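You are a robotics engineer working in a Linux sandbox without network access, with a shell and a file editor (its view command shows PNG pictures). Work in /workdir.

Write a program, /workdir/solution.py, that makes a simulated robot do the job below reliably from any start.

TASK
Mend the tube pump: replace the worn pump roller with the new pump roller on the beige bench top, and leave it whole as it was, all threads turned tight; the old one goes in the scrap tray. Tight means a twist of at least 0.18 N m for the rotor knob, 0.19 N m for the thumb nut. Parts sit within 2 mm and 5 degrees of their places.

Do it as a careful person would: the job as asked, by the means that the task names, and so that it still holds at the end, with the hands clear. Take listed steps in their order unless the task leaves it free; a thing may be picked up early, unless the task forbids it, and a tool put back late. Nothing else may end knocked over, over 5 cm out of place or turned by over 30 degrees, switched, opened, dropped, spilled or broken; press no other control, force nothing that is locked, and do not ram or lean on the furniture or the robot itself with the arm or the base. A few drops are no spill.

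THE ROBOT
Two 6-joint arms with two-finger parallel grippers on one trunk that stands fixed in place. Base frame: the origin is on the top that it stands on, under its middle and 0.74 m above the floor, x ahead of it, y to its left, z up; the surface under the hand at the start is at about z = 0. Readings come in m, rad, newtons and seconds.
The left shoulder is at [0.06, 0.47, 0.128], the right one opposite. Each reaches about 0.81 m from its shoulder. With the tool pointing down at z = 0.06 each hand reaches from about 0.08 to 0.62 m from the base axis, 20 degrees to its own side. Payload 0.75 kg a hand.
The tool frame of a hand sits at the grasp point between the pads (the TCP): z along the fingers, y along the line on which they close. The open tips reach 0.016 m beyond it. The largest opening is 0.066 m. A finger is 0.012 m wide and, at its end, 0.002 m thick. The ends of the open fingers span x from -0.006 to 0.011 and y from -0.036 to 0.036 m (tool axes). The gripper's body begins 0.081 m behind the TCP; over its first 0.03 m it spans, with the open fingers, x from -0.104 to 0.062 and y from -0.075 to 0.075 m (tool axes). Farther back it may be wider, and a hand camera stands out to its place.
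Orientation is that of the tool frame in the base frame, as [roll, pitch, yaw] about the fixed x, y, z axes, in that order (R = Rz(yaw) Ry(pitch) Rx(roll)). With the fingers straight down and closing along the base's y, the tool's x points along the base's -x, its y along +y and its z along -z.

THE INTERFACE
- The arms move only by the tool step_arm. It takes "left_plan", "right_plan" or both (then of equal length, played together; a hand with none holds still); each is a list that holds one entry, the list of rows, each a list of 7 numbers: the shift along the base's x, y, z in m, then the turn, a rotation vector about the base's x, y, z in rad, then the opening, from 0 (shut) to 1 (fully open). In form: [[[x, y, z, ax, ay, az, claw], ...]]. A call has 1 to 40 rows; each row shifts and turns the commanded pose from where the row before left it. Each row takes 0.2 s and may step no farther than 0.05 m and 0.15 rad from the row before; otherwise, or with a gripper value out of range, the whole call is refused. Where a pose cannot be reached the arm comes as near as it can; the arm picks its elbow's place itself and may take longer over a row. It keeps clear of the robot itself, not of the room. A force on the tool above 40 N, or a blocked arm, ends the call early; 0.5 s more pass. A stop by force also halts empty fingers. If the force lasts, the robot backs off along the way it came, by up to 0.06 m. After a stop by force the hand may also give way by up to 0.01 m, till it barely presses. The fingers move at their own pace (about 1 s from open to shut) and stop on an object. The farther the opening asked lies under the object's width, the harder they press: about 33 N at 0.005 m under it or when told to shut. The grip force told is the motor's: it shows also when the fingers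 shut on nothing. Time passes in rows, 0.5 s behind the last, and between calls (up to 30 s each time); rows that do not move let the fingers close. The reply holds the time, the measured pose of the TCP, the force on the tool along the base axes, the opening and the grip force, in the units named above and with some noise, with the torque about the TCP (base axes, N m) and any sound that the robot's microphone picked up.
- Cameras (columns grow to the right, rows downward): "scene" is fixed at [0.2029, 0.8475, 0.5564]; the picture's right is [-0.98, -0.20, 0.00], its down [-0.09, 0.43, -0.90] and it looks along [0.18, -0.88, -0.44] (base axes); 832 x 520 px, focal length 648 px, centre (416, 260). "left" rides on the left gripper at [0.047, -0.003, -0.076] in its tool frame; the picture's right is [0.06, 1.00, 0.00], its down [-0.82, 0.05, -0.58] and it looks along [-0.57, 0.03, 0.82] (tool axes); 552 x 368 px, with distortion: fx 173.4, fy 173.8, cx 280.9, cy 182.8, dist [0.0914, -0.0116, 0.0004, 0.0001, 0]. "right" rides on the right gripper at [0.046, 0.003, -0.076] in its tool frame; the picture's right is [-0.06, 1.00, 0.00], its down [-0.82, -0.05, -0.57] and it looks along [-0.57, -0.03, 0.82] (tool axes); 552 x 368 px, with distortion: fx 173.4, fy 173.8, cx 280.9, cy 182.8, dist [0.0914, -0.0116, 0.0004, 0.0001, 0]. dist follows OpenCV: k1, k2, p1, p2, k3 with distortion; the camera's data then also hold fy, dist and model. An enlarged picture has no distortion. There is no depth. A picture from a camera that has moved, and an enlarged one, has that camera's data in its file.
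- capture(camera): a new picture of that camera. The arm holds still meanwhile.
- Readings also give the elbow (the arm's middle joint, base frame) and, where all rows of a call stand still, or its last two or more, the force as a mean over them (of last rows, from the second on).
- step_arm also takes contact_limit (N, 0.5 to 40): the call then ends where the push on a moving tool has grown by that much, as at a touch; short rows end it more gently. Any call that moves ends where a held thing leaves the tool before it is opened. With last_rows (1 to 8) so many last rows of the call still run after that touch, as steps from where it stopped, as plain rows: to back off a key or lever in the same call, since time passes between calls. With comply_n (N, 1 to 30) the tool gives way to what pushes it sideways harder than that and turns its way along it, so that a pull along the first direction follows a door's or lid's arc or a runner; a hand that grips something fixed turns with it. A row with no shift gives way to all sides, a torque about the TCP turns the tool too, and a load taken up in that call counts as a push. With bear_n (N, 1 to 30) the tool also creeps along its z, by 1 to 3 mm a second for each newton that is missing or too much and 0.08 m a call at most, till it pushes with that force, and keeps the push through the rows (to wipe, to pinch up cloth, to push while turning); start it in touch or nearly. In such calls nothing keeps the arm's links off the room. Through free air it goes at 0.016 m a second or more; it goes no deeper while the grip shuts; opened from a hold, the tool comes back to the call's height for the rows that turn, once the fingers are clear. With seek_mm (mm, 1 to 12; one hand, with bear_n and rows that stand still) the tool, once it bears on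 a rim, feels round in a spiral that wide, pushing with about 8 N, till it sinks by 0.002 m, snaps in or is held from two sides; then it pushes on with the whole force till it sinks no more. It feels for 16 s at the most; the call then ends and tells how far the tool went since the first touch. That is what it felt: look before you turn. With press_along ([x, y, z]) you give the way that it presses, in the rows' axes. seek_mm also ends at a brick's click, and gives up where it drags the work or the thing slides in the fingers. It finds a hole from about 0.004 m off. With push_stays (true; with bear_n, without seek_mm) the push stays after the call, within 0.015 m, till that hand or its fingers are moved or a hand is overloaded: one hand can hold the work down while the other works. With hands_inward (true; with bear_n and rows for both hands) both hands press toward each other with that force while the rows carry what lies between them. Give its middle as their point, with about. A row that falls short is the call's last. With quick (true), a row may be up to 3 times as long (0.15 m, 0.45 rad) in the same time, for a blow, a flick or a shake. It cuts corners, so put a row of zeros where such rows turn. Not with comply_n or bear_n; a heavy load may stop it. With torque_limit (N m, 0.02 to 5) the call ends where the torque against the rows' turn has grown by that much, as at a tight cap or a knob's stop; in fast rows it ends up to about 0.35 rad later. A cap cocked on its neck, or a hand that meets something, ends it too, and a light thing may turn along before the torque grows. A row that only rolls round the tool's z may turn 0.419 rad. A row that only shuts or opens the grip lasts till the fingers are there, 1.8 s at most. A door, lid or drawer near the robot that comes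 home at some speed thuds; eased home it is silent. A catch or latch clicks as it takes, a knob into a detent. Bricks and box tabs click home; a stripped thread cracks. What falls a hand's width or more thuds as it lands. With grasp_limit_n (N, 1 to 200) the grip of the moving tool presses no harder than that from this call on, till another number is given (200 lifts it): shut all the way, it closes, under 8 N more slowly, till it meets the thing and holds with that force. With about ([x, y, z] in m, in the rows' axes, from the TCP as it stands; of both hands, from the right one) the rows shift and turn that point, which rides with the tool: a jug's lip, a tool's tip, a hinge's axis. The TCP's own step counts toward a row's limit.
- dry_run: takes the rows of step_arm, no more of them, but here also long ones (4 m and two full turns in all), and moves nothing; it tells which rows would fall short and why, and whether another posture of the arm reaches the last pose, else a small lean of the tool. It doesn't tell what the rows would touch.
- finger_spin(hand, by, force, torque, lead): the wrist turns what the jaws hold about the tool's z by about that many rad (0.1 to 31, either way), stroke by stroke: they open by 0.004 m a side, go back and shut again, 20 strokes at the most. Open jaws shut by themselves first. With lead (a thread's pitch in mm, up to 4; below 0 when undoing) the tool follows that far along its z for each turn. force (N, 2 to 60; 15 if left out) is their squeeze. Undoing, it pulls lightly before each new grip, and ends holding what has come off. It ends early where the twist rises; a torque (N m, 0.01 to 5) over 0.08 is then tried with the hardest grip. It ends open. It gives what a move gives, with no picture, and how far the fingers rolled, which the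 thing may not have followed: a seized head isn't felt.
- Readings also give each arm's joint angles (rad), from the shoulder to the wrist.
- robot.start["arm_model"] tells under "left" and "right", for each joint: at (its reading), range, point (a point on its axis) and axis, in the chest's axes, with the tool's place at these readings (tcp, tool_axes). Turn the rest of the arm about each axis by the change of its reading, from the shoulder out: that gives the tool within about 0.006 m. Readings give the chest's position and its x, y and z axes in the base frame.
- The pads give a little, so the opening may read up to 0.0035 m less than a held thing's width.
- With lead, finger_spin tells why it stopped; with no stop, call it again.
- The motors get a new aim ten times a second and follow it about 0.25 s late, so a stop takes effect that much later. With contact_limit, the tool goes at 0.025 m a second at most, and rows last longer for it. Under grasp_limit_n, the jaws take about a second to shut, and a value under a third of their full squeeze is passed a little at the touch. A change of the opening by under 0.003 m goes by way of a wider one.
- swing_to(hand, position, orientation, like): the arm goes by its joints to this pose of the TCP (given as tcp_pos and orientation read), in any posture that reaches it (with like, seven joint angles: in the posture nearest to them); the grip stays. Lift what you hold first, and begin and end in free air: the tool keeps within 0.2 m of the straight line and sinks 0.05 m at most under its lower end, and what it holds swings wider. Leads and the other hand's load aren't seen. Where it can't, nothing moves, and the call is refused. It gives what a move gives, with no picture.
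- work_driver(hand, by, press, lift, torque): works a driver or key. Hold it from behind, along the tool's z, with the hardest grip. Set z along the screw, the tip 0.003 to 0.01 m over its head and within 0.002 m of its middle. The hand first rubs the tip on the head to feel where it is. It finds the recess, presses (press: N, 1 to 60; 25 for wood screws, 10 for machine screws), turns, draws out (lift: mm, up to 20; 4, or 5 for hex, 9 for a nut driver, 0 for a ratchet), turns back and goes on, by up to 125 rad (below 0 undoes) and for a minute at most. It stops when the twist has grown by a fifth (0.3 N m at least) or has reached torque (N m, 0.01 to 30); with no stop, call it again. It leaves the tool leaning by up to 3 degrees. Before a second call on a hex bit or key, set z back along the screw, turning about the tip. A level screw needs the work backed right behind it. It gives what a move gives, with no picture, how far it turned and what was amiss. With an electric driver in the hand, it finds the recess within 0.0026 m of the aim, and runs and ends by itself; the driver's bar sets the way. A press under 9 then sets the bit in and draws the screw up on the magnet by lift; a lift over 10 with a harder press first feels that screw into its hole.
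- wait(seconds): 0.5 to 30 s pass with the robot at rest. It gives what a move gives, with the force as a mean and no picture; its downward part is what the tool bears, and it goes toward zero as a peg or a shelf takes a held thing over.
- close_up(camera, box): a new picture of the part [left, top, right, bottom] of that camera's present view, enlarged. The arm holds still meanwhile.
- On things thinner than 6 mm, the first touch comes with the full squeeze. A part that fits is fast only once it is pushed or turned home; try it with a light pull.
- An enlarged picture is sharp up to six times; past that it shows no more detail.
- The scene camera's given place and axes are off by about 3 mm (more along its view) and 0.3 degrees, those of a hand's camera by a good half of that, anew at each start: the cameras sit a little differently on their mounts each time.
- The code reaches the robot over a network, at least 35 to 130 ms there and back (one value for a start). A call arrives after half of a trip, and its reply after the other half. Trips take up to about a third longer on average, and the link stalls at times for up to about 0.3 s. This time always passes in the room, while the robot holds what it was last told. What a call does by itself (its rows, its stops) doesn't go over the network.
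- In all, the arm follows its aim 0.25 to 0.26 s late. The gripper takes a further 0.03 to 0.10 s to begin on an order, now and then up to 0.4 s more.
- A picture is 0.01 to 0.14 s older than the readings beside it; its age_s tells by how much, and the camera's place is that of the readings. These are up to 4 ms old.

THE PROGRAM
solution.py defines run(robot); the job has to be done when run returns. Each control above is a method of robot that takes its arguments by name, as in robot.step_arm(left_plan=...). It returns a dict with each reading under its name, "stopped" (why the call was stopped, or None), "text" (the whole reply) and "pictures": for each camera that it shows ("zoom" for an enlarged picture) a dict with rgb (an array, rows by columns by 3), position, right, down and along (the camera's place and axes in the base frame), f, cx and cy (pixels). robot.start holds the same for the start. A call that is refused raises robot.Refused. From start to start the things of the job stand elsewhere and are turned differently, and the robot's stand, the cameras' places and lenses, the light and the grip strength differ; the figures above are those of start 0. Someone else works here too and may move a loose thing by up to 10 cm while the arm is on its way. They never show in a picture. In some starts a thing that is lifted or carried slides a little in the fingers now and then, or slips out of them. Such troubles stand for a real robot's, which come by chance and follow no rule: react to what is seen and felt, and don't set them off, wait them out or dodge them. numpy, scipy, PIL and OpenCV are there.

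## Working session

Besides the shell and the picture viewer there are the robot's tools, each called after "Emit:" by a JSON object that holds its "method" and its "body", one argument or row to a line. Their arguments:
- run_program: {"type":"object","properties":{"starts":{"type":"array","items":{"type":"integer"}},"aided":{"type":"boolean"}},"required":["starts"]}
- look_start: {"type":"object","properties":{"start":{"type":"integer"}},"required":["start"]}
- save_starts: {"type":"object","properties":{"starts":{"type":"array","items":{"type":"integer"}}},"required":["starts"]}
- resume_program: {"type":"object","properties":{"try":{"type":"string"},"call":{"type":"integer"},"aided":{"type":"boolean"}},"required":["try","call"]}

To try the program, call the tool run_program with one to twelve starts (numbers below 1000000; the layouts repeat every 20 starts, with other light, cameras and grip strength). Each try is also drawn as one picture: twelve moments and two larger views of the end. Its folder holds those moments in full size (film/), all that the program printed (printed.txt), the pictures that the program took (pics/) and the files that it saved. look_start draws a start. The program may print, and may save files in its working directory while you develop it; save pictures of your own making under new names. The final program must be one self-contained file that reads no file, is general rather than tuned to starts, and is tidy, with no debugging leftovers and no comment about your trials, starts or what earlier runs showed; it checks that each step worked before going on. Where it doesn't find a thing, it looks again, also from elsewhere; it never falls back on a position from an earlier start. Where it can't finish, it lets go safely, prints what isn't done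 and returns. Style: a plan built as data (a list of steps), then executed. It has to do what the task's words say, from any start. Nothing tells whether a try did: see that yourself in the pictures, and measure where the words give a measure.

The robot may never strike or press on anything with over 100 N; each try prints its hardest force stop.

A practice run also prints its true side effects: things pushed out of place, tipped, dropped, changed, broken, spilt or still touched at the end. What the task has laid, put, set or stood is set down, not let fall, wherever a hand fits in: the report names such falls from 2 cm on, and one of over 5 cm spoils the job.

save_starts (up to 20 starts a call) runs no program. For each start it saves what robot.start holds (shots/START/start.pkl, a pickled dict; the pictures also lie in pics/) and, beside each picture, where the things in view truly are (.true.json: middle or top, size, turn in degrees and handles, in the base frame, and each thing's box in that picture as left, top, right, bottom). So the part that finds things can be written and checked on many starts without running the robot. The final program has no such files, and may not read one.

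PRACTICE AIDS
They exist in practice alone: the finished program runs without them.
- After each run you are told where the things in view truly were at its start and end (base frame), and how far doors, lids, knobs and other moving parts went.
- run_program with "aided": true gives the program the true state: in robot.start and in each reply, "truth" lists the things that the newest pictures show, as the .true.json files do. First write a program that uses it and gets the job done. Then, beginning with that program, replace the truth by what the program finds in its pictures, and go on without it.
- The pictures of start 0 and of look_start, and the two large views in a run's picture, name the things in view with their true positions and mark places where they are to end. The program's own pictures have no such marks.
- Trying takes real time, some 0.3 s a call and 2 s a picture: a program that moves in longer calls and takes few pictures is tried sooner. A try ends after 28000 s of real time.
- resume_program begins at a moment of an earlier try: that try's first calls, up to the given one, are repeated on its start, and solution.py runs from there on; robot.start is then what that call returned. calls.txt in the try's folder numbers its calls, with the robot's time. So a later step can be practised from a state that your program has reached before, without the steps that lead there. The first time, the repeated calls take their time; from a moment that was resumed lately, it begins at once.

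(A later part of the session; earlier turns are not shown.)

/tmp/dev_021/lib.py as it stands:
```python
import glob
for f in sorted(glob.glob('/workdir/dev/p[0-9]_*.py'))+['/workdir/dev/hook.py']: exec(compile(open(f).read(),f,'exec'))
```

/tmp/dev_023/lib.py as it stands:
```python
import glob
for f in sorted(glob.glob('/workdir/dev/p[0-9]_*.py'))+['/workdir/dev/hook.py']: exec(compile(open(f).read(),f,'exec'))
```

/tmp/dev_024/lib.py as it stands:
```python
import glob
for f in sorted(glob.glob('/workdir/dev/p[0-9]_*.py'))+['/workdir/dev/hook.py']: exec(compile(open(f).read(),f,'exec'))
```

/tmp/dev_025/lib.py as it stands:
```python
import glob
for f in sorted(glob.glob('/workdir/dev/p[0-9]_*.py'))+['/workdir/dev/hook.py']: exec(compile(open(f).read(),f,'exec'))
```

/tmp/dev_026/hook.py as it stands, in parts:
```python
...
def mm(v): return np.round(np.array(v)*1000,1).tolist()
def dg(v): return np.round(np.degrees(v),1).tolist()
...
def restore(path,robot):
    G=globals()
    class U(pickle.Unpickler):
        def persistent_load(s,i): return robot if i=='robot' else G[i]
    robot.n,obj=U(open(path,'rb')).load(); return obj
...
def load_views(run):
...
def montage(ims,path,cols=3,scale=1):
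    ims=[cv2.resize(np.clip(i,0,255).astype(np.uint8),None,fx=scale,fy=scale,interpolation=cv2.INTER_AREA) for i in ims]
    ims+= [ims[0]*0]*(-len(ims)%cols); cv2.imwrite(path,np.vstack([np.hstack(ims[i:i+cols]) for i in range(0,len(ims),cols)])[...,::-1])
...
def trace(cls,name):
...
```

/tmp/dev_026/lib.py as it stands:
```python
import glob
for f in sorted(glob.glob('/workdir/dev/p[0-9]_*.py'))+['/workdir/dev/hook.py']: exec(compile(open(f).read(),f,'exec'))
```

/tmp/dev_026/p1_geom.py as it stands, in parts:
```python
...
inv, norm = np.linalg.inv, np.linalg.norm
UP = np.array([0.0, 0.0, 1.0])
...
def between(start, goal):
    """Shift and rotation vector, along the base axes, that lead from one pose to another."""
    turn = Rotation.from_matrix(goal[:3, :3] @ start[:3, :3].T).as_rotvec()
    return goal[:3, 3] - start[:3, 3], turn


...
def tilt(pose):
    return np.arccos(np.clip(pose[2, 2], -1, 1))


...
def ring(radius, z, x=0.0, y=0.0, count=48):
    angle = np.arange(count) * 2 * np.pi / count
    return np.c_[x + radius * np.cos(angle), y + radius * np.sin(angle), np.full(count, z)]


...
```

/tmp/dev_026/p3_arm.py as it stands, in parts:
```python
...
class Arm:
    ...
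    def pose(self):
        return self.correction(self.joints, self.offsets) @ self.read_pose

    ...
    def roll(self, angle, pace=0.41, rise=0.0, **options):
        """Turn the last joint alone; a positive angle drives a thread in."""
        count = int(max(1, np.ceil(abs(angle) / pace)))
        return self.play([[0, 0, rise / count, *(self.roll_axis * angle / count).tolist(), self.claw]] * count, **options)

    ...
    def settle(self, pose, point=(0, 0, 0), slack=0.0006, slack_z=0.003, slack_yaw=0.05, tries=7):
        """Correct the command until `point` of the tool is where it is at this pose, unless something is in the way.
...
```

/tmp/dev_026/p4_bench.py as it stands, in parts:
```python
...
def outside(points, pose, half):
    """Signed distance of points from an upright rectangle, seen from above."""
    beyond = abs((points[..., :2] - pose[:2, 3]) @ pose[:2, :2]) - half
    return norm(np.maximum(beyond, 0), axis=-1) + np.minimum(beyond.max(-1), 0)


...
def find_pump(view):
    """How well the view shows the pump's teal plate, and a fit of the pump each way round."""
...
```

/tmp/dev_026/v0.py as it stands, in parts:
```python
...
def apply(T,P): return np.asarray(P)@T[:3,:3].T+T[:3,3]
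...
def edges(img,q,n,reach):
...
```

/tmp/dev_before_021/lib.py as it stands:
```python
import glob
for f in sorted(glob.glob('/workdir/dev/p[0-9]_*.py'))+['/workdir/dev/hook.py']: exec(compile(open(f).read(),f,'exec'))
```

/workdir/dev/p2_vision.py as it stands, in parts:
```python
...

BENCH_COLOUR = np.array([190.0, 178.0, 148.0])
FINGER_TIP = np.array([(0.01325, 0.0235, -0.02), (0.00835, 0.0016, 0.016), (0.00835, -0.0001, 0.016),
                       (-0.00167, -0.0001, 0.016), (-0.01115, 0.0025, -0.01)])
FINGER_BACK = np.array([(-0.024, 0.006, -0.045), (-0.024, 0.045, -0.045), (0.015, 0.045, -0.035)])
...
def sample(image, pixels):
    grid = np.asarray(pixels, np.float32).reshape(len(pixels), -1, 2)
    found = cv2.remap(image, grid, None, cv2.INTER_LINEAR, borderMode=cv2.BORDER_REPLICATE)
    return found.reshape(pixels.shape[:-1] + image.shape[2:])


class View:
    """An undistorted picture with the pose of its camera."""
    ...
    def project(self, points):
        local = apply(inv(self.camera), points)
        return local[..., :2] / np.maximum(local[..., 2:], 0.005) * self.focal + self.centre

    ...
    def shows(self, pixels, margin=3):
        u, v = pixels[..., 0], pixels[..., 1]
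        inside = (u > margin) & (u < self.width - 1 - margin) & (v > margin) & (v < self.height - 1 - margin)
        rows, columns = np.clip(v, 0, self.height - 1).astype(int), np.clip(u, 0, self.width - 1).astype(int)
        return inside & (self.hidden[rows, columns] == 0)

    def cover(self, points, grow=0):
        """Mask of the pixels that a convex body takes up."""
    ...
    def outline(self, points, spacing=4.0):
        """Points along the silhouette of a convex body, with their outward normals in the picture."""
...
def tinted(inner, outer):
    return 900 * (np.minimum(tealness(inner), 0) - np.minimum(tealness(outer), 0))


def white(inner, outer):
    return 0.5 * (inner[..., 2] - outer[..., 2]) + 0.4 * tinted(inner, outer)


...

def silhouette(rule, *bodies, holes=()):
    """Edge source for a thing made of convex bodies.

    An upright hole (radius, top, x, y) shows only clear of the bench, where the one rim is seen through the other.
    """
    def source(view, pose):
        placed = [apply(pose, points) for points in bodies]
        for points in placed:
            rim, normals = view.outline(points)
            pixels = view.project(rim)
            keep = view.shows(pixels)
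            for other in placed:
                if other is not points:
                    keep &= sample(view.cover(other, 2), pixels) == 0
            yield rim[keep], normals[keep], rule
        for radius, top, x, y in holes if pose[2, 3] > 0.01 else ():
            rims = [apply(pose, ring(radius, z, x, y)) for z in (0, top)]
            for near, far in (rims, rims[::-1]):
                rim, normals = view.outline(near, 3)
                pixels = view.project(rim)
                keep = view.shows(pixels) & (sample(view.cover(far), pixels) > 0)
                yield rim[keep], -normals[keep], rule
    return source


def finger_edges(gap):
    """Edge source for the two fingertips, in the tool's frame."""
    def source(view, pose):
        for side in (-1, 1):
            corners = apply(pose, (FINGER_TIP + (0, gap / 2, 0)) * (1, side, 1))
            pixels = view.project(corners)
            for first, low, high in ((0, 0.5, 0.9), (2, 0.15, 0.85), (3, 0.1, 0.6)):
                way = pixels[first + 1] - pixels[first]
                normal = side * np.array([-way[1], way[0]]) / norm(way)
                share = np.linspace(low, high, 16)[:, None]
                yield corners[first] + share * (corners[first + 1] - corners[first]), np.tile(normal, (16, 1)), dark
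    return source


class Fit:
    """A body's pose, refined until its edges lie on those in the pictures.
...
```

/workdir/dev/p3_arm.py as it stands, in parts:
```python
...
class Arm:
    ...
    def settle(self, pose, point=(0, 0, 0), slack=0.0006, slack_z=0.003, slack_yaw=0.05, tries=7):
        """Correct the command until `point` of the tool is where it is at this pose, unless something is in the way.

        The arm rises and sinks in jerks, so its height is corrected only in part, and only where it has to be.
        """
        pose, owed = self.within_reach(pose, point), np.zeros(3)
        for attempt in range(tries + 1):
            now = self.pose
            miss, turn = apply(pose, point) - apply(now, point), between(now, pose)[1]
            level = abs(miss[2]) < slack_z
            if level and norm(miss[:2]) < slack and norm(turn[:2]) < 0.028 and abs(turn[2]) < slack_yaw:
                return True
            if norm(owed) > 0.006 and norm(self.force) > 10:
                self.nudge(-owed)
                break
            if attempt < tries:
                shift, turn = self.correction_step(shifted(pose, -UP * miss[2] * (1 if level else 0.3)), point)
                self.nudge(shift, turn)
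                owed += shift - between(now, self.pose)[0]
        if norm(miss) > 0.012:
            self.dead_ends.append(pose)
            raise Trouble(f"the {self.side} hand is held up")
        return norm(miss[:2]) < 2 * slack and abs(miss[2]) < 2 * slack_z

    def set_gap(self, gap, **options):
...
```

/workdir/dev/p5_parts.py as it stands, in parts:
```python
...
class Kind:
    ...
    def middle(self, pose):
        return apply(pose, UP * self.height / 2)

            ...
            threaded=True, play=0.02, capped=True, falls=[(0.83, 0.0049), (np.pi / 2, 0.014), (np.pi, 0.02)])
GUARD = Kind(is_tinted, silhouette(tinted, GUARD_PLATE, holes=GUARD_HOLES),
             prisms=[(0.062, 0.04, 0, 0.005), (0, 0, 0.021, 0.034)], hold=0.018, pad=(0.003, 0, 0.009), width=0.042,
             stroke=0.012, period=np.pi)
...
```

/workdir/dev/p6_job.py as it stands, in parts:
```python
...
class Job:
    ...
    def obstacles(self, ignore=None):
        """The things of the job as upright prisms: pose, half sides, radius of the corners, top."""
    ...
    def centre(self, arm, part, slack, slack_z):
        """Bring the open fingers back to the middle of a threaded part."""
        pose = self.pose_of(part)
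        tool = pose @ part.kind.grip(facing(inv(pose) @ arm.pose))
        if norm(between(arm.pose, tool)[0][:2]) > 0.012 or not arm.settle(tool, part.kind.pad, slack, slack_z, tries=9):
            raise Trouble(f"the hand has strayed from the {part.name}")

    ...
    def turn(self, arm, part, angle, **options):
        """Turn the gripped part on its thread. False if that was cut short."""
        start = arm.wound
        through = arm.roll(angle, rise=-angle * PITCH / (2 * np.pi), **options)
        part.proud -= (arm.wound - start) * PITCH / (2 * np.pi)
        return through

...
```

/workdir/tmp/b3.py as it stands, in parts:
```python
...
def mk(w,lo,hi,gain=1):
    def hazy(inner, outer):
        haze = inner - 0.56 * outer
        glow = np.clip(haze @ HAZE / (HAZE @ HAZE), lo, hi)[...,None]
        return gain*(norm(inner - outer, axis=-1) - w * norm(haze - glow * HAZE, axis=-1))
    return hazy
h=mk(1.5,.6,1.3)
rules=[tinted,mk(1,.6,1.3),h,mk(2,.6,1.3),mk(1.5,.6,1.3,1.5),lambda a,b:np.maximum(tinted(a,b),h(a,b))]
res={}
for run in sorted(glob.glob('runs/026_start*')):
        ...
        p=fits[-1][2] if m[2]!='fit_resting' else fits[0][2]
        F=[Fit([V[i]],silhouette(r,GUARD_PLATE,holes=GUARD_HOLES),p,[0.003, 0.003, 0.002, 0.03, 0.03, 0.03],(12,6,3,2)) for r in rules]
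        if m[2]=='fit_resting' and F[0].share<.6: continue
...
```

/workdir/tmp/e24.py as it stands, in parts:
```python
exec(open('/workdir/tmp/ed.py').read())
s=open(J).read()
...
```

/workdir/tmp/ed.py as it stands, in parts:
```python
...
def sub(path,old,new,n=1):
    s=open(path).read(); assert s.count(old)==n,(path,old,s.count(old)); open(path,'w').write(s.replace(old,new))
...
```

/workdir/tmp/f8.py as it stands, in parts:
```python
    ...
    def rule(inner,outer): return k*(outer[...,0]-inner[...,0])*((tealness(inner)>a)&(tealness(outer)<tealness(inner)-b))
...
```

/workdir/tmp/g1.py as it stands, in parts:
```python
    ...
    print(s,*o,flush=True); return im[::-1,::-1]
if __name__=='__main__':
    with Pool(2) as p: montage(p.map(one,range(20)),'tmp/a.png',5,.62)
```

View /workdir/tmp/a.png

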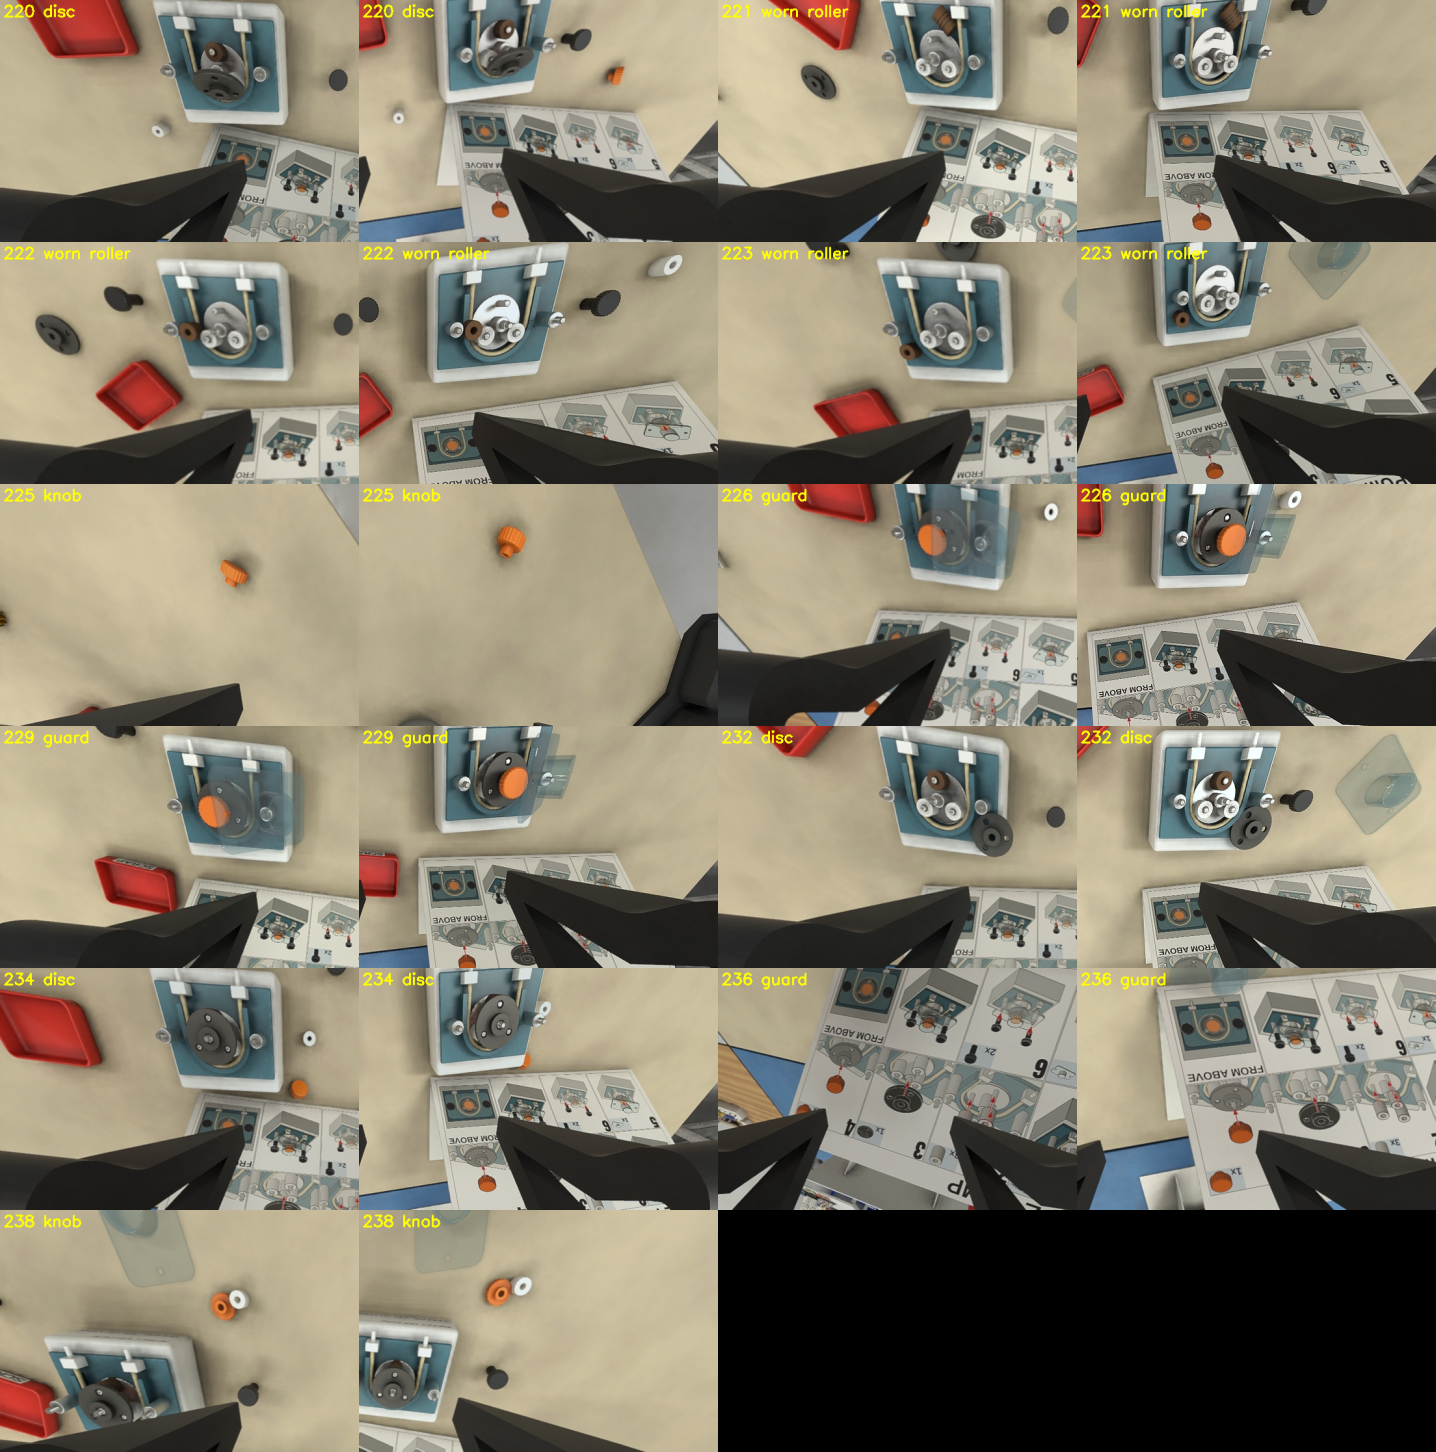

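```bash
cd /workdir; cat tmp/slips.py; python3 tmp/slips.py 'runs/02[1456]*' | cut -c1-200 | head -70
```

```text
import pickle,glob,re,sys,numpy as np,os
for d in sorted(sum([glob.glob(a) for a in sys.argv[1:]],[])):
    if not os.path.exists(d+'/log.pkl') or not os.path.exists(d+'/trace.txt'): continue
    L=pickle.load(open(d+'/log.pkl','rb')); T=open(d+'/trace.txt').read().split('\n')
    for i,(n,name,k,r) in enumerate(L):
        if r['stopped'] and 'left the tool' in r['stopped']:
            side='left' if 'left_plan' in k else 'right'; rows=np.array(k[side+'_plan'][0])
            j=next(j for j,l in enumerate(T) if l.startswith(f'   ! {n} ')); step=[l for l in T[:j] if l.startswith('=====') and 'look' not in l][-1][6:]
            fn=next((re.search(r'\] (\w+)\(',l).group(1) for l in T[j:] if 'RAISED' in l or l.startswith('Trouble') if '] ' in l),'?')
            tr=r.get('truth',[]); pump=next((x for x in tr if x['name']=='pump drive'),None); p=np.array(r[side+'_tcp_pos'])
            print(d[5:],n,step,fn,re.search(r'row \d+',r['stopped']).group(0),'of',len(rows),'tcp',(p*1000).round(),'off pump',((p[:2]-pump['centre'][:2])*1000).round() if pump else '', 'cmd',(rows[:,:3].sum(0)*1000).round())
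021_start0 174 take_off guard set_down row 1 of 3 tcp [166. 231.  67.] off pump [-154.  181.] cmd [  1.  -2. -34.]
021_start0 479 put_on knob insert row 11 of 14 tcp [350. 161. 154.] off pump [ 29. 111.] cmd [ -45. -245.  118.]
021_start14 996 put_on disc insert row 1 of 12 tcp [335. 199.  46.] off pump [ 15. 149.] cmd [ -12. -154.  128.]
021_start4 312 take_off disc pick row 6 of 14 tcp [312. -80. 163.] off pump [ -8. -80.] cmd [ -34. -333.   -3.]
021_start6 456 put_on disc insert row 13 of 13 tcp [373.  -2. 153.] off pump [ 3. -2.] cmd [ -15. -238.  112.]
021_start6 566 put_on knob insert row 9 of 9 tcp [390.  -4. 143.] off pump [19. -4.] cmd [0. 0. 0.]
021_start9 131 take_off right nut unscrew row 9 of 14 tcp [323.  -1. 157.] off pump [-13. -55.] cmd [0. 0. 1.]
024_start40 223 take_off guard pick row 12 of 12 tcp [185. 225. 198.] off pump [-136.  174.] cmd [-141.  176.   30.]
024_start45 437 put_on disc insert row 8 of 17 tcp [372. 217. 162.] off pump [180. 125.] cmd [-196. -147.  114.]
024_start46 290 take_off disc insert row 16 of 16 tcp [ 323. -338.  164.] off pump [ -47. -337.] cmd [ -49. -345.    5.]
024_start46 424 put_on disc insert row 8 of 22 tcp [ 332. -300.  161.] off pump [ -38. -299.] cmd [ 49. 335. 121.]
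024_start46 1010 put_on right nut set_down row 6 of 6 tcp [234. 100.  73.] off pump [-138.   98.] cmd [  -1.    6. -159.]
025_start40 820 put_on right nut set_down row 6 of 6 tcp [214. 169.  64.] off pump [-106.  119.] cmd [  -4.    5. -158.]
025_start45 329 put_on new roller insert row 9 of 29 tcp [276.  45. 170.] off pump [ 85. -47.] cmd [-100.   62.  113.]
025_start46 209 take_off guard insert row 12 of 12 tcp [370. 266. 187.] off pump [ -1. 264.] cmd [ -3. 269.  18.]
026_start103 272 take_off knob set_down row 4 of 4 tcp [185. 164.  72.] off pump  cmd [  -4.   -0. -106.]
026_start109 545 put_on guard insert row 7 of 14 tcp [342. 278. 172.] off pump  cmd [  -7. -235.  135.]
```

```bash
cd /workdir; cat tmp/b4.py; ls runs | sed 's/_start.*//' | uniq -c | tail -12; du -sh runs; df -h /workdir | tail -1
```

```text
exec(open('/workdir/dev/lib.py').read())
class R: pass
for run,vi in(('runs/028_start239',114),('runs/028_start234',130)):
    r=R(); job=restore(run+'/state_look_round_.pkl',r); V=load_views(run); v=V[vi]; tool=v.tool
    print(run,'tool',mm(tool[:3,3]),'x',tool[:3,0].round(2),'z',tool[:3,2].round(2),'pump',show(job.pump))
    hand=hand_points(.038); pts=apply(tool,hand)
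    for pose,half,radius,top in job.obstacles():
        d=np.maximum(outside(pts,pose,half)-radius,pts[:,2]-top); 
        if d.min()<.04: print('  obstacle',mm(pose[:3,3]),half,radius,top,'gap',mm(d.min()),'hand pt',mm(hand[d.argmin()]))
    print('  lowest',mm(pts[:,2].min()),mm(hand[pts[:,2].argmin()]))
    for x,z in((-.104,-.081),(-.104,-.111),(-.13,-.111),(-.15,-.12),(.062,-.081)): print('   ',x,z,mm(apply(tool,(x,0,z))),mm(apply(inv(job.pump)@tool,(x,0,z))))
    L=pickle.load(open(run+'/log.pkl','rb'))
    for n,name,k,rr in L:
        if n in (v.n-1,v.n+1): s=v.side; print('  ',n,'F',rr[s+'_ft_force'],'T',rr[s+'_torque'])
      6 017
      1 018
      1 019
      1 020
     12 021
      6 022
      6 023
     12 024
     12 025
     12 026
     12 027
     12 028
6.3G	runs
/dev/vda        252G  8.2G   73G  11% /
```

```bash
cd /workdir; cat > tmp/c1.py <<'E'
import pickle,glob,re,sys,numpy as np,os
from collections import Counter
C=Counter()
for d in sorted(sum([glob.glob(a) for a in sys.argv[1:]],[])):
    if not os.path.exists(d+'/log.pkl'): continue
    L=pickle.load(open(d+'/log.pkl','rb')); seen={}
    for n,name,k,r in L:
        for t in r.get('truth') or []:
            if t['name'] in('rotor disc','pump guard') and t.get('tilt',0)>14 and name=='close_up' and r['left_finger_gap']>.06 and r['right_finger_gap']>.06:
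                seen[t['name'],round(t['tilt']/5)*5]=(np.array(t['centre'])*1000).round()
    T=open(d+'/trace.txt').read() if os.path.exists(d+'/trace.txt') else ''
    nd=len(re.findall(r'DROP disc',T)); ng=len(re.findall(r'DROP guard',T)); C['d']+=nd; C['g']+=ng
    if seen or nd or ng: print(d[5:],nd,ng,seen)
print(C)
E
python3 tmp/c1.py 'runs/02[1-8]*'
```

```text
Traceback (most recent call last):
  File "/workdir/tmp/c1.py", line 9, in <module>
    if t['name'] in('rotor disc','pump guard') and t.get('tilt',0)>14 and name=='close_up' and r['left_finger_gap']>.06 and r['right_finger_gap']>.06:
                                                                                               ~^^^^^^^^^^^^^^^^^^^
KeyError: 'left_finger_gap'
```

```bash
cd /workdir; sed -i "s/ and r\['left_finger_gap'\]>.06 and r\['right_finger_gap'\]>.06/ and min(r.get('left_finger_gap',1),r.get('right_finger_gap',1))>.06/" tmp/c1.py; python3 tmp/c1.py 'runs/02[1-8]*'
```

```text
025_start44 0 0 {('rotor disc', 145): array([ 199., -128.,   14.])}
025_start51 0 0 {('rotor disc', 180): array([177., 113.,   7.])}
025_start52 0 0 {('pump guard', 180): array([336., 227.,  17.])}
027_start200 0 1 {('pump guard', 50): array([318., 109., 105.])}
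027_start204 0 1 {('pump guard', 110): array([413., -78.,  35.])}
027_start208 0 1 {}
027_start217 0 1 {('pump guard', 55): array([292.,  48., 131.])}
028_start220 1 0 {('rotor disc', 55): array([337.,  56., 111.])}
028_start221 1 0 {}
028_start223 1 0 {}
028_start226 0 1 {('pump guard', 50): array([371.,  57., 105.])}
028_start229 0 1 {('pump guard', 50): array([320., 109., 105.])}
028_start232 1 0 {}
028_start234 1 0 {}
028_start236 0 1 {('pump guard', 45): array([475., -47.,  41.])}
Counter({'g': 7, 'd': 5})
```

```bash
cd /workdir; cp -r dev /tmp/dev_028; cat tmp/ed.py
cat > tmp/e1.py <<'E'
exec(open('/workdir/tmp/ed.py').read())
sub(V,'''def white(inner, outer):
''','''def hazy(inner, outer):
    haze = inner - 0.56 * outer
    glow = np.clip(haze @ HAZE / (HAZE @ HAZE), 0.6, 1.3)[..., None]
    return np.maximum(tinted(inner, outer), norm(inner - outer, axis=-1) - 1.5 * norm(haze - glow * HAZE, axis=-1))


def white(inner, outer):
''')
sub(G,'''BENCH_COLOUR = np.array([190.0, 178.0, 148.0])
''','''BENCH_COLOUR = np.array([190.0, 178.0, 148.0])
HAZE = np.array([49.0, 58.0, 58.0])    # the light that the clear guard adds to what is seen through it
''') if 'BENCH_COLOUR = ' in open(G).read() else sub(V,'''BENCH_COLOUR = np.array([190.0, 178.0, 148.0])
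''','''BENCH_COLOUR = np.array([190.0, 178.0, 148.0])
HAZE = np.array([49.0, 58.0, 58.0])    # the light that the clear guard adds to what is seen through it
''')
s=open(V).read()
a=s.index('def silhouette('); b=s.index('def finger_edges(')
s=s[:a]+'''class Silhouette:
    """Edge source for a thing made of convex bodies.

    An upright hole (radius, top, x, y) shows only clear of the bench, where the one rim is seen through the other.
    """

    def __init__(self, rule, *bodies, holes=()):
        self.rule, self.bodies, self.holes = rule, bodies, holes

    def __call__(self, view, pose):
        placed = [apply(pose, points) for points in self.bodies]
        for points in placed:
            rim, normals = view.outline(points)
            pixels = view.project(rim)
            keep = view.shows(pixels)
            for other in placed:
                if other is not points:
                    keep &= sample(view.cover(other, 2), pixels) == 0
            yield rim[keep], normals[keep], self.rule
        for radius, top, x, y in self.holes if pose[2, 3] > 0.01 else ():
            rims = [apply(pose, ring(radius, z, x, y)) for z in (0, top)]
            for near, far in (rims, rims[::-1]):
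                rim, normals = view.outline(near, 3)
                pixels = view.project(rim)
                keep = view.shows(pixels) & (sample(view.cover(far), pixels) > 0)
                yield rim[keep], -normals[keep], self.rule


'''+s[b:]
open(V,'w').write(s)
for f in (B,P):
    s=open(f).read().replace('silhouette(tinted, GUARD','silhouette(hazy, GUARD').replace('silhouette(','Silhouette('); open(f,'w').write(s)
sub(J,'''        if norm(between(arm.pose, tool)[0][:2]) > 0.012 or not arm.settle(tool, part.kind.pad, slack, slack_z, tries=9):
            raise''','''        if norm(between(arm.pose, tool)[0][:2]) > 0.012 or not arm.settle(tool, part.kind.pad, slack, slack_z, tries=9):
            raise''')
E
python3 tmp/e1.py; grep -n "settle(" dev/p*.py | cut -c1-170
```

```text
import re
def sub(path,old,new,n=1):
    s=open(path).read(); assert s.count(old)==n,(path,old,s.count(old)); open(path,'w').write(s.replace(old,new))
def put(path,name,new):
    """replace a function/method by name"""
    s=open(path).read(); m=re.search(r'^( *)def '+name+r'\(',s,re.M); assert m,name
    ind=m.group(1); rest=s[m.end():]
    e=re.search(r'\n\n+(?='+(ind+r'\S|' if ind else '')+r'\S)',rest); end=m.end()+(e.start() if e else len(rest.rstrip('\n')))
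    open(path,'w').write(s[:m.start()]+new.strip('\n')+s[end:])
G,V,A,B,P,J=['/workdir/dev/'+n+'.py' for n in('p1_geom','p2_vision','p3_arm','p4_bench','p5_parts','p6_job')]
dev/p3_arm.py:219:    def settle(self, pose, point=(0, 0, 0), slack=0.0006, slack_z=0.003, slack_yaw=0.05, tries=7):
dev/p6_job.py:376:        arm.settle(above, kind.pad, 0.002, 0.005)
dev/p6_job.py:388:        if norm(between(arm.pose, tool)[0][:2]) > 0.012 or not arm.settle(tool, part.kind.pad, slack, slack_z, tries=9):
dev/p6_job.py:436:            arm.settle(tool, part.kind.pad, slack_z=0.0022, slack_yaw=0.02)
dev/p6_job.py:502:        arm.settle(above, part.pose[:3, 3], 0.002, 0.005)
dev/p6_job.py:525:            arm.settle(shifted(goal, UP * (stroke + 0.005)) @ inv(part.pose), part.pose[:3, 3], 0.0004, 0.003, 0.015)
dev/p6_job.py:546:            arm.settle(shifted(self.pump @ seat, UP * (kind.stroke + 0.012)) @ inv(part.pose), part.pose[:3, 3], 0.002, 0.005)
```

```bash
cd /workdir; cat > tmp/e2.py <<'E'
exec(open('/workdir/tmp/ed.py').read())
sub(A,'''        The arm rises and sinks in jerks, so its height is corrected only in part, and only where it has to be.
''','''        The arm rises and sinks in jerks, so its height is corrected only in part, and only where it has to be.
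        Returns what is still missing.
''')
sub(A,'''abs(turn[2]) < slack_yaw:
                return True
''','''abs(turn[2]) < slack_yaw:
                break
''')
sub(A,'''        return norm(miss[:2]) < 2 * slack and abs(miss[2]) < 2 * slack_z
''','''        return miss
''')
sub(J,'''        if norm(between(arm.pose, tool)[0][:2]) > 0.012 or not arm.settle(tool, part.kind.pad, slack, slack_z, tries=9):
            raise''','''        miss = between(arm.pose, tool)[0]
        if norm(miss[:2]) < 0.012:
            miss = arm.settle(tool, part.kind.pad, slack, slack_z, tries=9)
        if norm(miss[:2]) > slack + 0.002 or abs(miss[2]) > 2 * slack_z:
            raise''')
E
python3 tmp/e2.py
cat > tmp/s0.py <<'E'
# collect search cases
exec(open('/workdir/dev/lib.py').read())
import re
class R: pass
cases=[]
for run in sorted(glob.glob('runs/028_start*')+glob.glob('runs/027_start*')):
    T=open(run+'/trace.txt').read(); V=None
    k=0
    for m in re.finditer(r'(LANDED|SEARCHED) ([a-z ]+?) (\[.*\] )?views (\d+)',T):
        V=V or load_views(run); n=int(m[4]); name=m[2]
        if m[1]=='LANDED':
            k+=1; truth=eval(m[3]); job=restore(f'{run}/state_landed{k}.pkl',R())
            vs=[]
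            for v in V[n-4:n]:
                fit=max(find_pump(v)[1],key=lambda f:f.pose[:,0]@job.pump[:,0]); v=copy.copy(v); v.camera=job.pump@inv(fit.pose)@v.camera; vs.append(v)
            src='cal'
        else:
            vs=V[n-7:n:2]; src='search'
        print(run[5:],src,name,truth,[round(v.focal) for v in vs],mm(apply(inv(job.pump),job.parts[name].pose[:3,3])))
        for v in vs: v.shot=None; v.rgb=np.clip(v.rgb,0,255).astype(np.uint8)
        cases.append((run,k,src,name,truth,[v.__dict__.copy() for v in vs]))
        for v in vs: v.rgb=v.rgb.astype(np.float32)
pickle.dump(cases,open('tmp/cases.pkl','wb'))
E
python3 tmp/s0.py 2>&1 | cut -c1-200
```

```text
027_start200 cal right nut [([-18.8, -146.3, 22.0], 0, -62), ([173.8, 11.3, 11.0], 79, -58)] [504, 346, 508, 336] [-9.5, 3.0, 0.0]
027_start200 cal guard [([-57.2, -7.5, 105.0], 49, -9)] [504, 345, 505, 337] [-52.6, 0.5, 0.0]
027_start201 cal right nut [([-143.8, -37.9, 22.0], 0, -34), ([22.1, 79.1, 12.0], 77, -76)] [502, 330, 505, 333] [52.9, -8.4, 0.0]
027_start202 cal right nut [([-143.8, 6.3, 22.0], 0, -34), ([470.1, -109.0, 11.0], 79, 104)] [495, 341, 496, 345] [82.6, -10.3, 0.0]
027_start203 cal right nut [([-29.0, -143.8, 22.0], 0, -63), ([34.0, 3.8, 134.0], 0, 131)] [512, 348, 493, 311] [63.1, -9.2, 0.0]
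027_start204 cal right nut [([-149.1, -18.7, 22.0], 0, -44), ([10.1, -136.0, 11.0], 79, 265)] [497, 339, 496, 341] [57.1, -83.3, 0.0]
027_start204 cal guard [([73.7, 85.8, 35.0], 108, -4)] [493, 343, 496, 342] [54.4, 16.9, 0.0]
027_start205 cal worn roller [([12.0, -56.5, 79.0], 120, 193)] [511, 338, 500, 351] [18.5, -8.4, 0.0]
027_start207 cal right nut [([-26.1, -135.7, 22.0], 0, -82), ([32.8, 12.5, 134.0], 0, 113)] [508, 344, 501, 325] [60.8, -7.3, 0.0]
027_start208 cal right nut [([-142.3, 5.2, 22.0], 0, -51), ([344.7, -123.0, 11.0], 79, -50)] [505, 345, 494, 347] [69.9, -3.4, 0.0]
027_start208 cal guard [([-1.4, -124.2, 17.0], 0, 10)] [504, 345, 493, 346] [-34.9, -21.5, 0.0]
027_start208 cal knob [([1.8, -7.3, 128.0], 0, 114)] [504, 343, 497, 348] [-27.7, -13.4, 0.0]
027_start211 cal right nut [([-70.9, -142.4, 22.0], 0, -64), ([37.3, -0.8, 134.0], 0, 127)] [505, 342, 490, 343] [63.4, -12.6, 0.0]
027_start213 cal right nut [([-25.6, -135.9, 22.0], 0, -59), ([16.4, 11.0, 163.0], 0, 112)] [504, 346, 496, 326] [-11.9, 15.0, 0.0]
027_start215 cal right nut [([-17.9, -146.7, 22.0], 0, -75), ([33.2, -5.7, 134.0], 0, 119)] [494, 338, 495, 328] [1.2, 0.6, 0.0]
027_start217 cal right nut [([-24.7, -141.5, 22.0], 0, -66), ([344.3, -37.9, 11.0], 80, 91)] [495, 339, 502, 332] [29.8, -4.0, 0.0]
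027_start217 cal guard [([1.3, -28.4, 131.0], 55, 6)] [494, 340, 505, 331] [-25.7, -18.1, 0.0]
028_start220 cal knob [([-259.1, 68.7, 11.0], 45, 43)] [501, 348, 497, 323] [-104.0, 30.1, 0.0]
028_start220 cal disc [([-2.5, 11.8, 111.0], 54, -4)] [499, 344, 502, 325] [14.5, -19.5, 0.0]
028_start220 search disc [([-2.5, 11.8, 111.0], 54, -4)] [336, 356, 333, 312] [14.5, -19.5, 0.0]
028_start221 cal disc [([0.7, 4.0, 105.0], 0, 0)] [508, 332, 502, 330] [-28.3, -1.1, 0.0]
028_start221 search disc [([0.7, 4.0, 105.0], 0, 0)] [317, 338, 327, 326] [-28.3, -1.1, 0.0]
028_start221 cal worn roller [([-13.3, -31.4, 81.0], 90, 41)] [511, 324, 494, 339] [28.1, -19.8, 0.0]
028_start221 search worn roller [([-13.3, -31.4, 81.0], 90, 41)] [315, 330, 332, 322] [28.1, -19.8, 0.0]
028_start222 cal worn roller [([34.5, 0.6, 97.0], 0, 6)] [497, 355, 493, 342] [62.0, 29.2, 0.0]
028_start222 search worn roller [([34.5, 0.6, 97.0], 0, 6)] [346, 363, 342, 356] [62.0, 29.2, 0.0]
028_start223 cal disc [([-8.5, -102.4, 7.0], 0, 7)] [508, 343, 506, 317] [-26.7, -50.9, 0.0]
028_start223 cal worn roller [([43.4, 19.0, 83.0], 0, -3)] [503, 350, 499, 331] [73.6, 44.1, 0.0]
028_start223 search worn roller [([43.4, 19.0, 83.0], 0, -3)] [348, 352, 325, 309] [73.6, 44.1, 0.0]
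028_start225 cal knob [([282.2, -301.6, 14.0], 90, 200)] [508, 339, 508, 357] [-22.8, 7.4, 0.0]
028_start225 search knob [([282.2, -301.6, 14.0], 90, 200)] [341, 347, 365, 338] [-22.8, 7.4, 0.0]
028_start225 search knob [([282.2, -301.6, 14.0], 90, 200)] [423, 424, 434, 482] [-22.8, 7.4, 0.0]
028_start226 cal guard [([-58.5, -2.9, 105.0], 49, -12)] [497, 339, 489, 326] [-69.4, 0.8, 0.0]
028_start226 search guard [([-58.5, -2.9, 105.0], 49, -12)] [311, 332, 322, 320] [-69.4, 0.8, 0.0]
028_start229 cal guard [([-64.3, -1.9, 105.0], 49, 4)] [512, 355, 501, 318] [-66.5, 7.4, 0.0]
028_start229 search guard [([-64.3, -1.9, 105.0], 49, 4)] [344, 356, 312, 317] [-66.5, 7.4, 0.0]
028_start232 cal disc [([-63.1, 29.3, 79.0], 0, 31)] [499, 345, 501, 336] [-70.3, 44.6, 0.0]
028_start232 search disc [([-63.1, 29.3, 79.0], 0, 31)] [339, 345, 332, 339] [-70.3, 44.6, 0.0]
028_start234 cal knob [([-92.3, 68.1, 11.0], 48, 222)] [502, 346, 504, 325] [-70.2, 9.4, 0.0]
028_start234 cal disc [([1.8, -5.0, 105.0], 0, -1)] [501, 344, 509, 327] [-26.2, -6.0, 0.0]
028_start234 search disc [([1.8, -5.0, 105.0], 0, -1)] [331, 356, 332, 316] [-26.2, -6.0, 0.0]
028_start234 cal worn roller [([84.4, -29.4, 9.0], 90, 27)] [500, 351, 505, 328] [98.2, -10.3, 0.0]
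028_start236 cal guard [([46.0, 100.5, 41.0], 47, -2)] [508, 334, 497, 325] [17.9, -8.0, 0.0]
028_start236 search guard [([46.0, 100.5, 41.0], 47, -2)] [313, 334, 320, 317] [17.9, -8.0, 0.0]
028_start236 search guard [([46.0, 100.5, 41.0], 47, -2)] [292, 400, 366, 349] [17.9, -8.0, 0.0]
028_start238 cal knob [([-116.2, -102.0, 10.0], 180, -32)] [491, 339, 504, 344] [-59.1, -21.4, 0.0]
028_start238 search knob [([-116.2, -102.0, 10.0], 180, -32)] [343, 336, 314, 306] [-59.1, -21.4, 0.0]
028_start238 search knob [([-116.2, -102.0, 10.0], 180, -32)] [411, 409, 422, 380] [-59.1, -21.4, 0.0]
028_start239 cal worn roller [([85.9, 19.3, 11.0], 0, 210)] [498, 340, 497, 336] [37.1, -21.3, 0.0]
028_start239 cal new roller [([-240.6, -95.9, 9.0], 90, 106), ([18.0, 9.3, 87.0], 0, -1), ([-14.0, 9.7, 87.0], 0, -1)] [500, 343, 492, 340] [-42.4, -18.9, 0.0]
```

```bash
cd /workdir; cat > tmp/s1.py <<'E'
exec(open('/workdir/dev/lib.py').read())
import re,sys,time
class R: pass
NORMALS, CORNER_WAYS = (ring(1, 0, count=32)[start::2, :2] for start in (1, 0))

def edge_distances(view, rule):
    rgb = cv2.GaussianBlur(view.rgb, (0, 0), 0.8)
    pixels = np.dstack(np.meshgrid(np.arange(view.width), np.arange(view.height)))
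    beside, maps = [sample(rgb, pixels + 2 * normal) for normal in NORMALS], []
    for index in range(16):
        outer, left, inner, right = (beside[(index + turn) % 16] for turn in (0, 4, 8, 12))
        edge = (rule(inner, outer) > 14) & (2 * norm(left - right, axis=-1) < norm(inner - outer, axis=-1))
        maps.append(cv2.distanceTransform(np.uint8(~edge | (view.hidden > 0)), cv2.DIST_L2, 3))
    return np.array(maps)

def likeness(view, distances, bodies, poses, width):
    polygons = []
    for body in bodies:
        pixels = view.project(body[::3] @ poses[:, :3, :3].swapaxes(1, 2) + poses[:, None, :3, 3])
        polygons.append(np.take_along_axis(pixels, np.argmax(CORNER_WAYS @ pixels.swapaxes(1, 2), axis=2)[..., None], 1))
    found = total = 0
    for corners in polygons:
        sides = np.roll(corners, -1, axis=1) - corners
        for share in (0.15, 0.5, 0.85):
            pixels, lengths = corners + share * sides, norm(sides, axis=-1)
            for other in polygons:
                if other is not corners:
                    lengths = lengths * np.any(pixels @ CORNER_WAYS.T > np.sum(other * CORNER_WAYS, axis=-1)[:, None], axis=-1)
            u, v = np.moveaxis(np.clip(pixels, 0, (view.width - 1, view.height - 1)).round().astype(int), -1, 0)
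            match = np.where(view.shows(pixels), np.maximum(1 - distances[np.arange(16), v, u] / (width * view.focal), 0), 0.2)
            found, total = found + np.sum(lengths * match, axis=1), total + lengths.sum(1)
    return found / total

def search(views, kind, middles, seeds=30000, keep=150):
    rng=np.random.default_rng(0)
    maps=[edge_distances(view, kind.edges.rule) for view in views]
    votes=np.mean([sample(cv2.blur(np.float32(kind.colour(view.rgb)&(view.hidden==0)),(7,7)), view.project(middles[:,:,None]).reshape(len(middles),-1,2)).ravel() for view in views],axis=0)
    return votes

def run_search(views, kind, points, seeds=20000, keep=150, rounds=10):
    rng=np.random.default_rng(0)
    maps=[edge_distances(view, kind.edges.rule) for view in views]
    votes=0
    for view in views:
        px=view.project(points); m=cv2.blur(np.float32(kind.colour(view.rgb)),(7,7))
        u,v=np.clip(px,0,(view.width-1,view.height-1)).astype(int).T
        votes=votes+np.where(view.shows(px),m[v,u],.3)/len(views)
    w=(votes+.05)**4
    anchor=UP*kind.hold
    def poses(m,r):
        P=np.tile(np.eye(4),(len(m),1,1)); P[:,:3,:3]=r.as_matrix(); P[:,:3,3]=m-r.apply(anchor); return P
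    def score(m,r,width):
        P=poses(m,r)
        return np.concatenate([np.mean([likeness(view,d,kind.edges.bodies,P[i:i+2000],width) for view,d in zip(views,maps)],axis=0) for i in range(0,len(P),2000)])
    m=points[rng.choice(len(points),seeds,p=w/w.sum())]; r=Rotation.random(seeds,random_state=1)
    size=kind.radius
    s=score(m,r,.02+size/2); best=np.argsort(-s)[:keep]; m,r=m[best],r[best]
    for spread in np.geomspace(1,.12,rounds):
        K=25; jit=rng.normal(size=(keep,K,6))*spread*rng.random((keep,K,1)); jit[:,0]=0; jit=jit.reshape(-1,6)
        idx=np.repeat(np.arange(keep),K); m2=m[idx]+jit[:,:3]*(.004+size/8); r2=Rotation.from_rotvec(jit[:,3:]*.35)*r[idx]
        s=score(m2,r2,.006+spread*(.014+size/2)).reshape(keep,K); b=s.argmax(1)+np.arange(keep)*K; m,r,s=m2[b],r2[b],s.max(1)
    o=np.argsort(-s); return poses(m,r)[o],s[o]

def mkview(d):
    v=View.__new__(View); v.__dict__.update(d); v.rgb=v.rgb.astype(np.float32); return v
if __name__=='__main__':
  cases=pickle.load(open('tmp/cases.pkl','rb')); ims=[]
  for ci,(run,k,src,name,truth,vs) in enumerate(cases):
    if len(sys.argv)>1 and str(ci) not in sys.argv[1:]: continue
    t=min(truth,key=lambda t:norm(t[0][:2]))
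    if norm(t[0][:2])>150 or name=='new roller': continue
    job=restore(f'{run}/state_landed{k}.pkl',R()); part=job.parts[name]; kind=part.kind; views=[mkview(d) for d in vs]
    g=np.stack(np.meshgrid(np.arange(-.12,.12,.004),np.arange(-.12,.12,.004),np.arange(.004,.19,.004)),-1).reshape(-1,3); pts=apply(job.pump,g)
    depth=lambda p: np.min([np.maximum(outside(p,pose,half)-radius,p[...,2]-top) for pose,half,radius,top in job.obstacles(part)],axis=0)
    pts=pts[depth(pts)>-.006]
    t0=time.time(); Ps,s=run_search(views,kind,pts)
    mid=np.array([kind.middle(p) for p in Ps]); ok=depth(mid)>-.006; Ps,s,mid=Ps[ok],s[ok],mid[ok]
    err=norm(apply(inv(job.pump),mid)*1000-t[0],axis=1); te=abs(np.degrees([tilt(p) for p in Ps])-t[1])
    good=(err<6)&((te<15)|(kind.two_ended&(abs(180-np.degrees([tilt(p) for p in Ps])-t[1])<15)))
    fit=Fit(views,kind.edges,Ps[0],[.003]*3+[.1]*3,(5,3,2))
    print(ci,run[-3:],src,name,t,'-> top',s[0].round(2),'err',err[0].round(1),'tilt',dg(tilt(Ps[0])),'good',good.sum(),'first',np.argmax(good) if good.any() else None,'bestbad',s[err>12][:1].round(2),'fit',round(fit.share,2),fit.count,norm(apply(inv(job.pump),kind.middle(fit.pose))*1000-t[0]).round(1),dg(tilt(fit.pose)),f'{time.time()-t0:.0f}s',flush=True)
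E
timeout 570 python3 tmp/s1.py
```

```text
0 200 cal right nut ([-18.8, -146.3, 22.0], 0, -62) -> top 0.41 err 273.2 tilt 103.5 good 0 first None bestbad [0.41] fit 0.45 38 272.5 103.4 22s
1 200 cal guard ([-57.2, -7.5, 105.0], 49, -9) -> top 0.87 err 101.5 tilt 95.9 good 1 first 29 bestbad [0.87] fit 0.36 217 100.7 96.4 21s
2 201 cal right nut ([22.1, 79.1, 12.0], 77, -76) -> top 0.46 err 35.7 tilt 95.4 good 0 first None bestbad [0.46] fit 0.32 38 37.0 97.0 22s
3 202 cal right nut ([-143.8, 6.3, 22.0], 0, -34) -> top 0.34 err 41.2 tilt 50.5 good 0 first None bestbad [0.34] fit 0.26 29 39.7 51.6 23s
4 203 cal right nut ([34.0, 3.8, 134.0], 0, 131) -> top 0.72 err 6.3 tilt 0.9 good 2 first 4 bestbad [0.59] fit 0.99 191 7.1 0.4 22s
5 204 cal right nut ([10.1, -136.0, 11.0], 79, 265) -> top 0.35 err 270.7 tilt 120.3 good 0 first None bestbad [0.35] fit 0.41 32 273.6 122.4 22s
6 204 cal guard ([73.7, 85.8, 35.0], 108, -4) -> top 0.85 err 164.4 tilt 99.7 good 0 first None bestbad [0.85] fit 0.29 178 165.1 99.0 21s
7 205 cal worn roller ([12.0, -56.5, 79.0], 120, 193) -> top 0.99 err 2.1 tilt 121.9 good 58 first 0 bestbad [] fit 0.99 205 1.0 120.8 12s
8 207 cal right nut ([32.8, 12.5, 134.0], 0, 113) -> top 0.72 err 2.1 tilt 0.3 good 11 first 0 bestbad [0.54] fit 0.98 183 1.9 0.4 23s
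9 208 cal right nut ([-142.3, 5.2, 22.0], 0, -51) -> top 0.39 err 36.9 tilt 48.7 good 0 first None bestbad [0.39] fit 0.3 37 34.5 48.9 23s
10 208 cal guard ([-1.4, -124.2, 17.0], 0, 10) -> top 0.89 err 72.2 tilt 97.2 good 0 first None bestbad [0.89] fit 0.32 202 70.3 96.9 21s
11 208 cal knob ([1.8, -7.3, 128.0], 0, 114) -> top 0.58 err 7.7 tilt 146.9 good 2 first 33 bestbad [0.51] fit 0.69 70 8.7 145.5 19s
12 211 cal right nut ([37.3, -0.8, 134.0], 0, 127) -> top 0.79 err 7.5 tilt 2.2 good 0 first None bestbad [0.65] fit 0.94 207 7.7 0.3 23s
13 213 cal right nut ([16.4, 11.0, 163.0], 0, 112) -> top 0.35 err 66.1 tilt 30.7 good 0 first None bestbad [0.35] fit 0.19 53 66.5 30.5 23s
14 215 cal right nut ([33.2, -5.7, 134.0], 0, 119) -> top 0.7 err 4.2 tilt 1.3 good 4 first 0 bestbad [0.51] fit 0.95 178 4.9 0.4 23s
15 217 cal right nut ([-24.7, -141.5, 22.0], 0, -66) -> top 0.34 err 160.8 tilt 96.8 good 0 first None bestbad [0.34] fit 0.33 102 161.3 100.7 22s
16 217 cal guard ([1.3, -28.4, 131.0], 55, 6) -> top 0.95 err 64.6 tilt 83.7 good 0 first None bestbad [0.95] fit 0.27 178 72.7 83.1 21s
18 220 cal disc ([-2.5, 11.8, 111.0], 54, -4) -> top 0.63 err 33.9 tilt 3.6 good 1 first 35 bestbad [0.63] fit 0.45 192 34.9 6.5 13s
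19 220 search disc ([-2.5, 11.8, 111.0], 54, -4) -> top 0.89 err 4.9 tilt 128.9 good 9 first 1 bestbad [0.83] fit 0.76 132 5.4 127.2 12s
20 221 cal disc ([0.7, 4.0, 105.0], 0, 0) -> top 0.55 err 17.5 tilt 117.1 good 1 first 1 bestbad [0.55] fit 0.3 104 17.4 112.6 13s
21 221 search disc ([0.7, 4.0, 105.0], 0, 0) -> top 0.8 err 112.8 tilt 60.0 good 0 first None bestbad [0.8] fit 0.49 51 116.3 65.6 12s
22 221 cal worn roller ([-13.3, -31.4, 81.0], 90, 41) -> top 0.96 err 3.8 tilt 81.8 good 35 first 0 bestbad [0.63] fit 0.92 183 3.6 89.6 13s
23 221 search worn roller ([-13.3, -31.4, 81.0], 90, 41) -> top 0.92 err 3.3 tilt 92.2 good 45 first 0 bestbad [0.86] fit 0.73 81 3.7 88.4 12s
24 222 cal worn roller ([34.5, 0.6, 97.0], 0, 6) -> top 0.87 err 2.4 tilt 174.7 good 47 first 0 bestbad [0.68] fit 0.89 126 2.4 179.9 11s
25 222 search worn roller ([34.5, 0.6, 97.0], 0, 6) -> top 0.87 err 2.3 tilt 177.4 good 101 first 0 bestbad [0.67] fit 0.77 75 2.6 179.2 12s
26 223 cal disc ([-8.5, -102.4, 7.0], 0, 7) -> top 0.63 err 123.4 tilt 60.7 good 0 first None bestbad [0.63] fit 0.37 113 124.7 60.9 13s
27 223 cal worn roller ([43.4, 19.0, 83.0], 0, -3) -> top 0.65 err 7.6 tilt 170.5 good 0 first None bestbad [0.65] fit 0.78 83 7.0 178.9 13s
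28 223 search worn roller ([43.4, 19.0, 83.0], 0, -3) -> top 0.83 err 6.5 tilt 0.6 good 0 first None bestbad [] fit 0.84 68 7.0 1.1 13s
32 226 cal guard ([-58.5, -2.9, 105.0], 49, -12) -> top 0.83 err 119.3 tilt 81.9 good 0 first None bestbad [0.83] fit 0.44 254 114.5 83.7 21s
33 226 search guard ([-58.5, -2.9, 105.0], 49, -12) -> top 0.85 err 142.9 tilt 73.3 good 1 first 3 bestbad [0.85] fit 0.37 89 145.3 72.2 21s
```

```bash
cd /workdir; cat > tmp/s2.py <<'E'
import sys; a=sys.argv; sys.argv=a[:1]; __name__='x'; exec(open('tmp/s1.py').read())
cases=pickle.load(open('tmp/cases.pkl','rb')); ims=[]
for ci,k in ((33,0),(33,2),(1,0),(1,3),(16,1),(19,1)):
    run,kk,src,name,truth,vs=cases[ci]; v=mkview(vs[k]); job=restore(f'{run}/state_landed{kk}.pkl',R()); kind=job.parts[name].kind
    D=edge_distances(v,kind.edges.rule); e=np.zeros_like(v.rgb)
    for i in range(16): e[D[i]==0]=cv2.cvtColor(np.uint8([[[i*11,255,255]]]),cv2.COLOR_HSV2RGB)[0,0]
    ims+=[v.rgb,e]
montage(ims,'tmp/a.png',4,.85)
E
python3 tmp/s2.py
```

```text
(no output)
```

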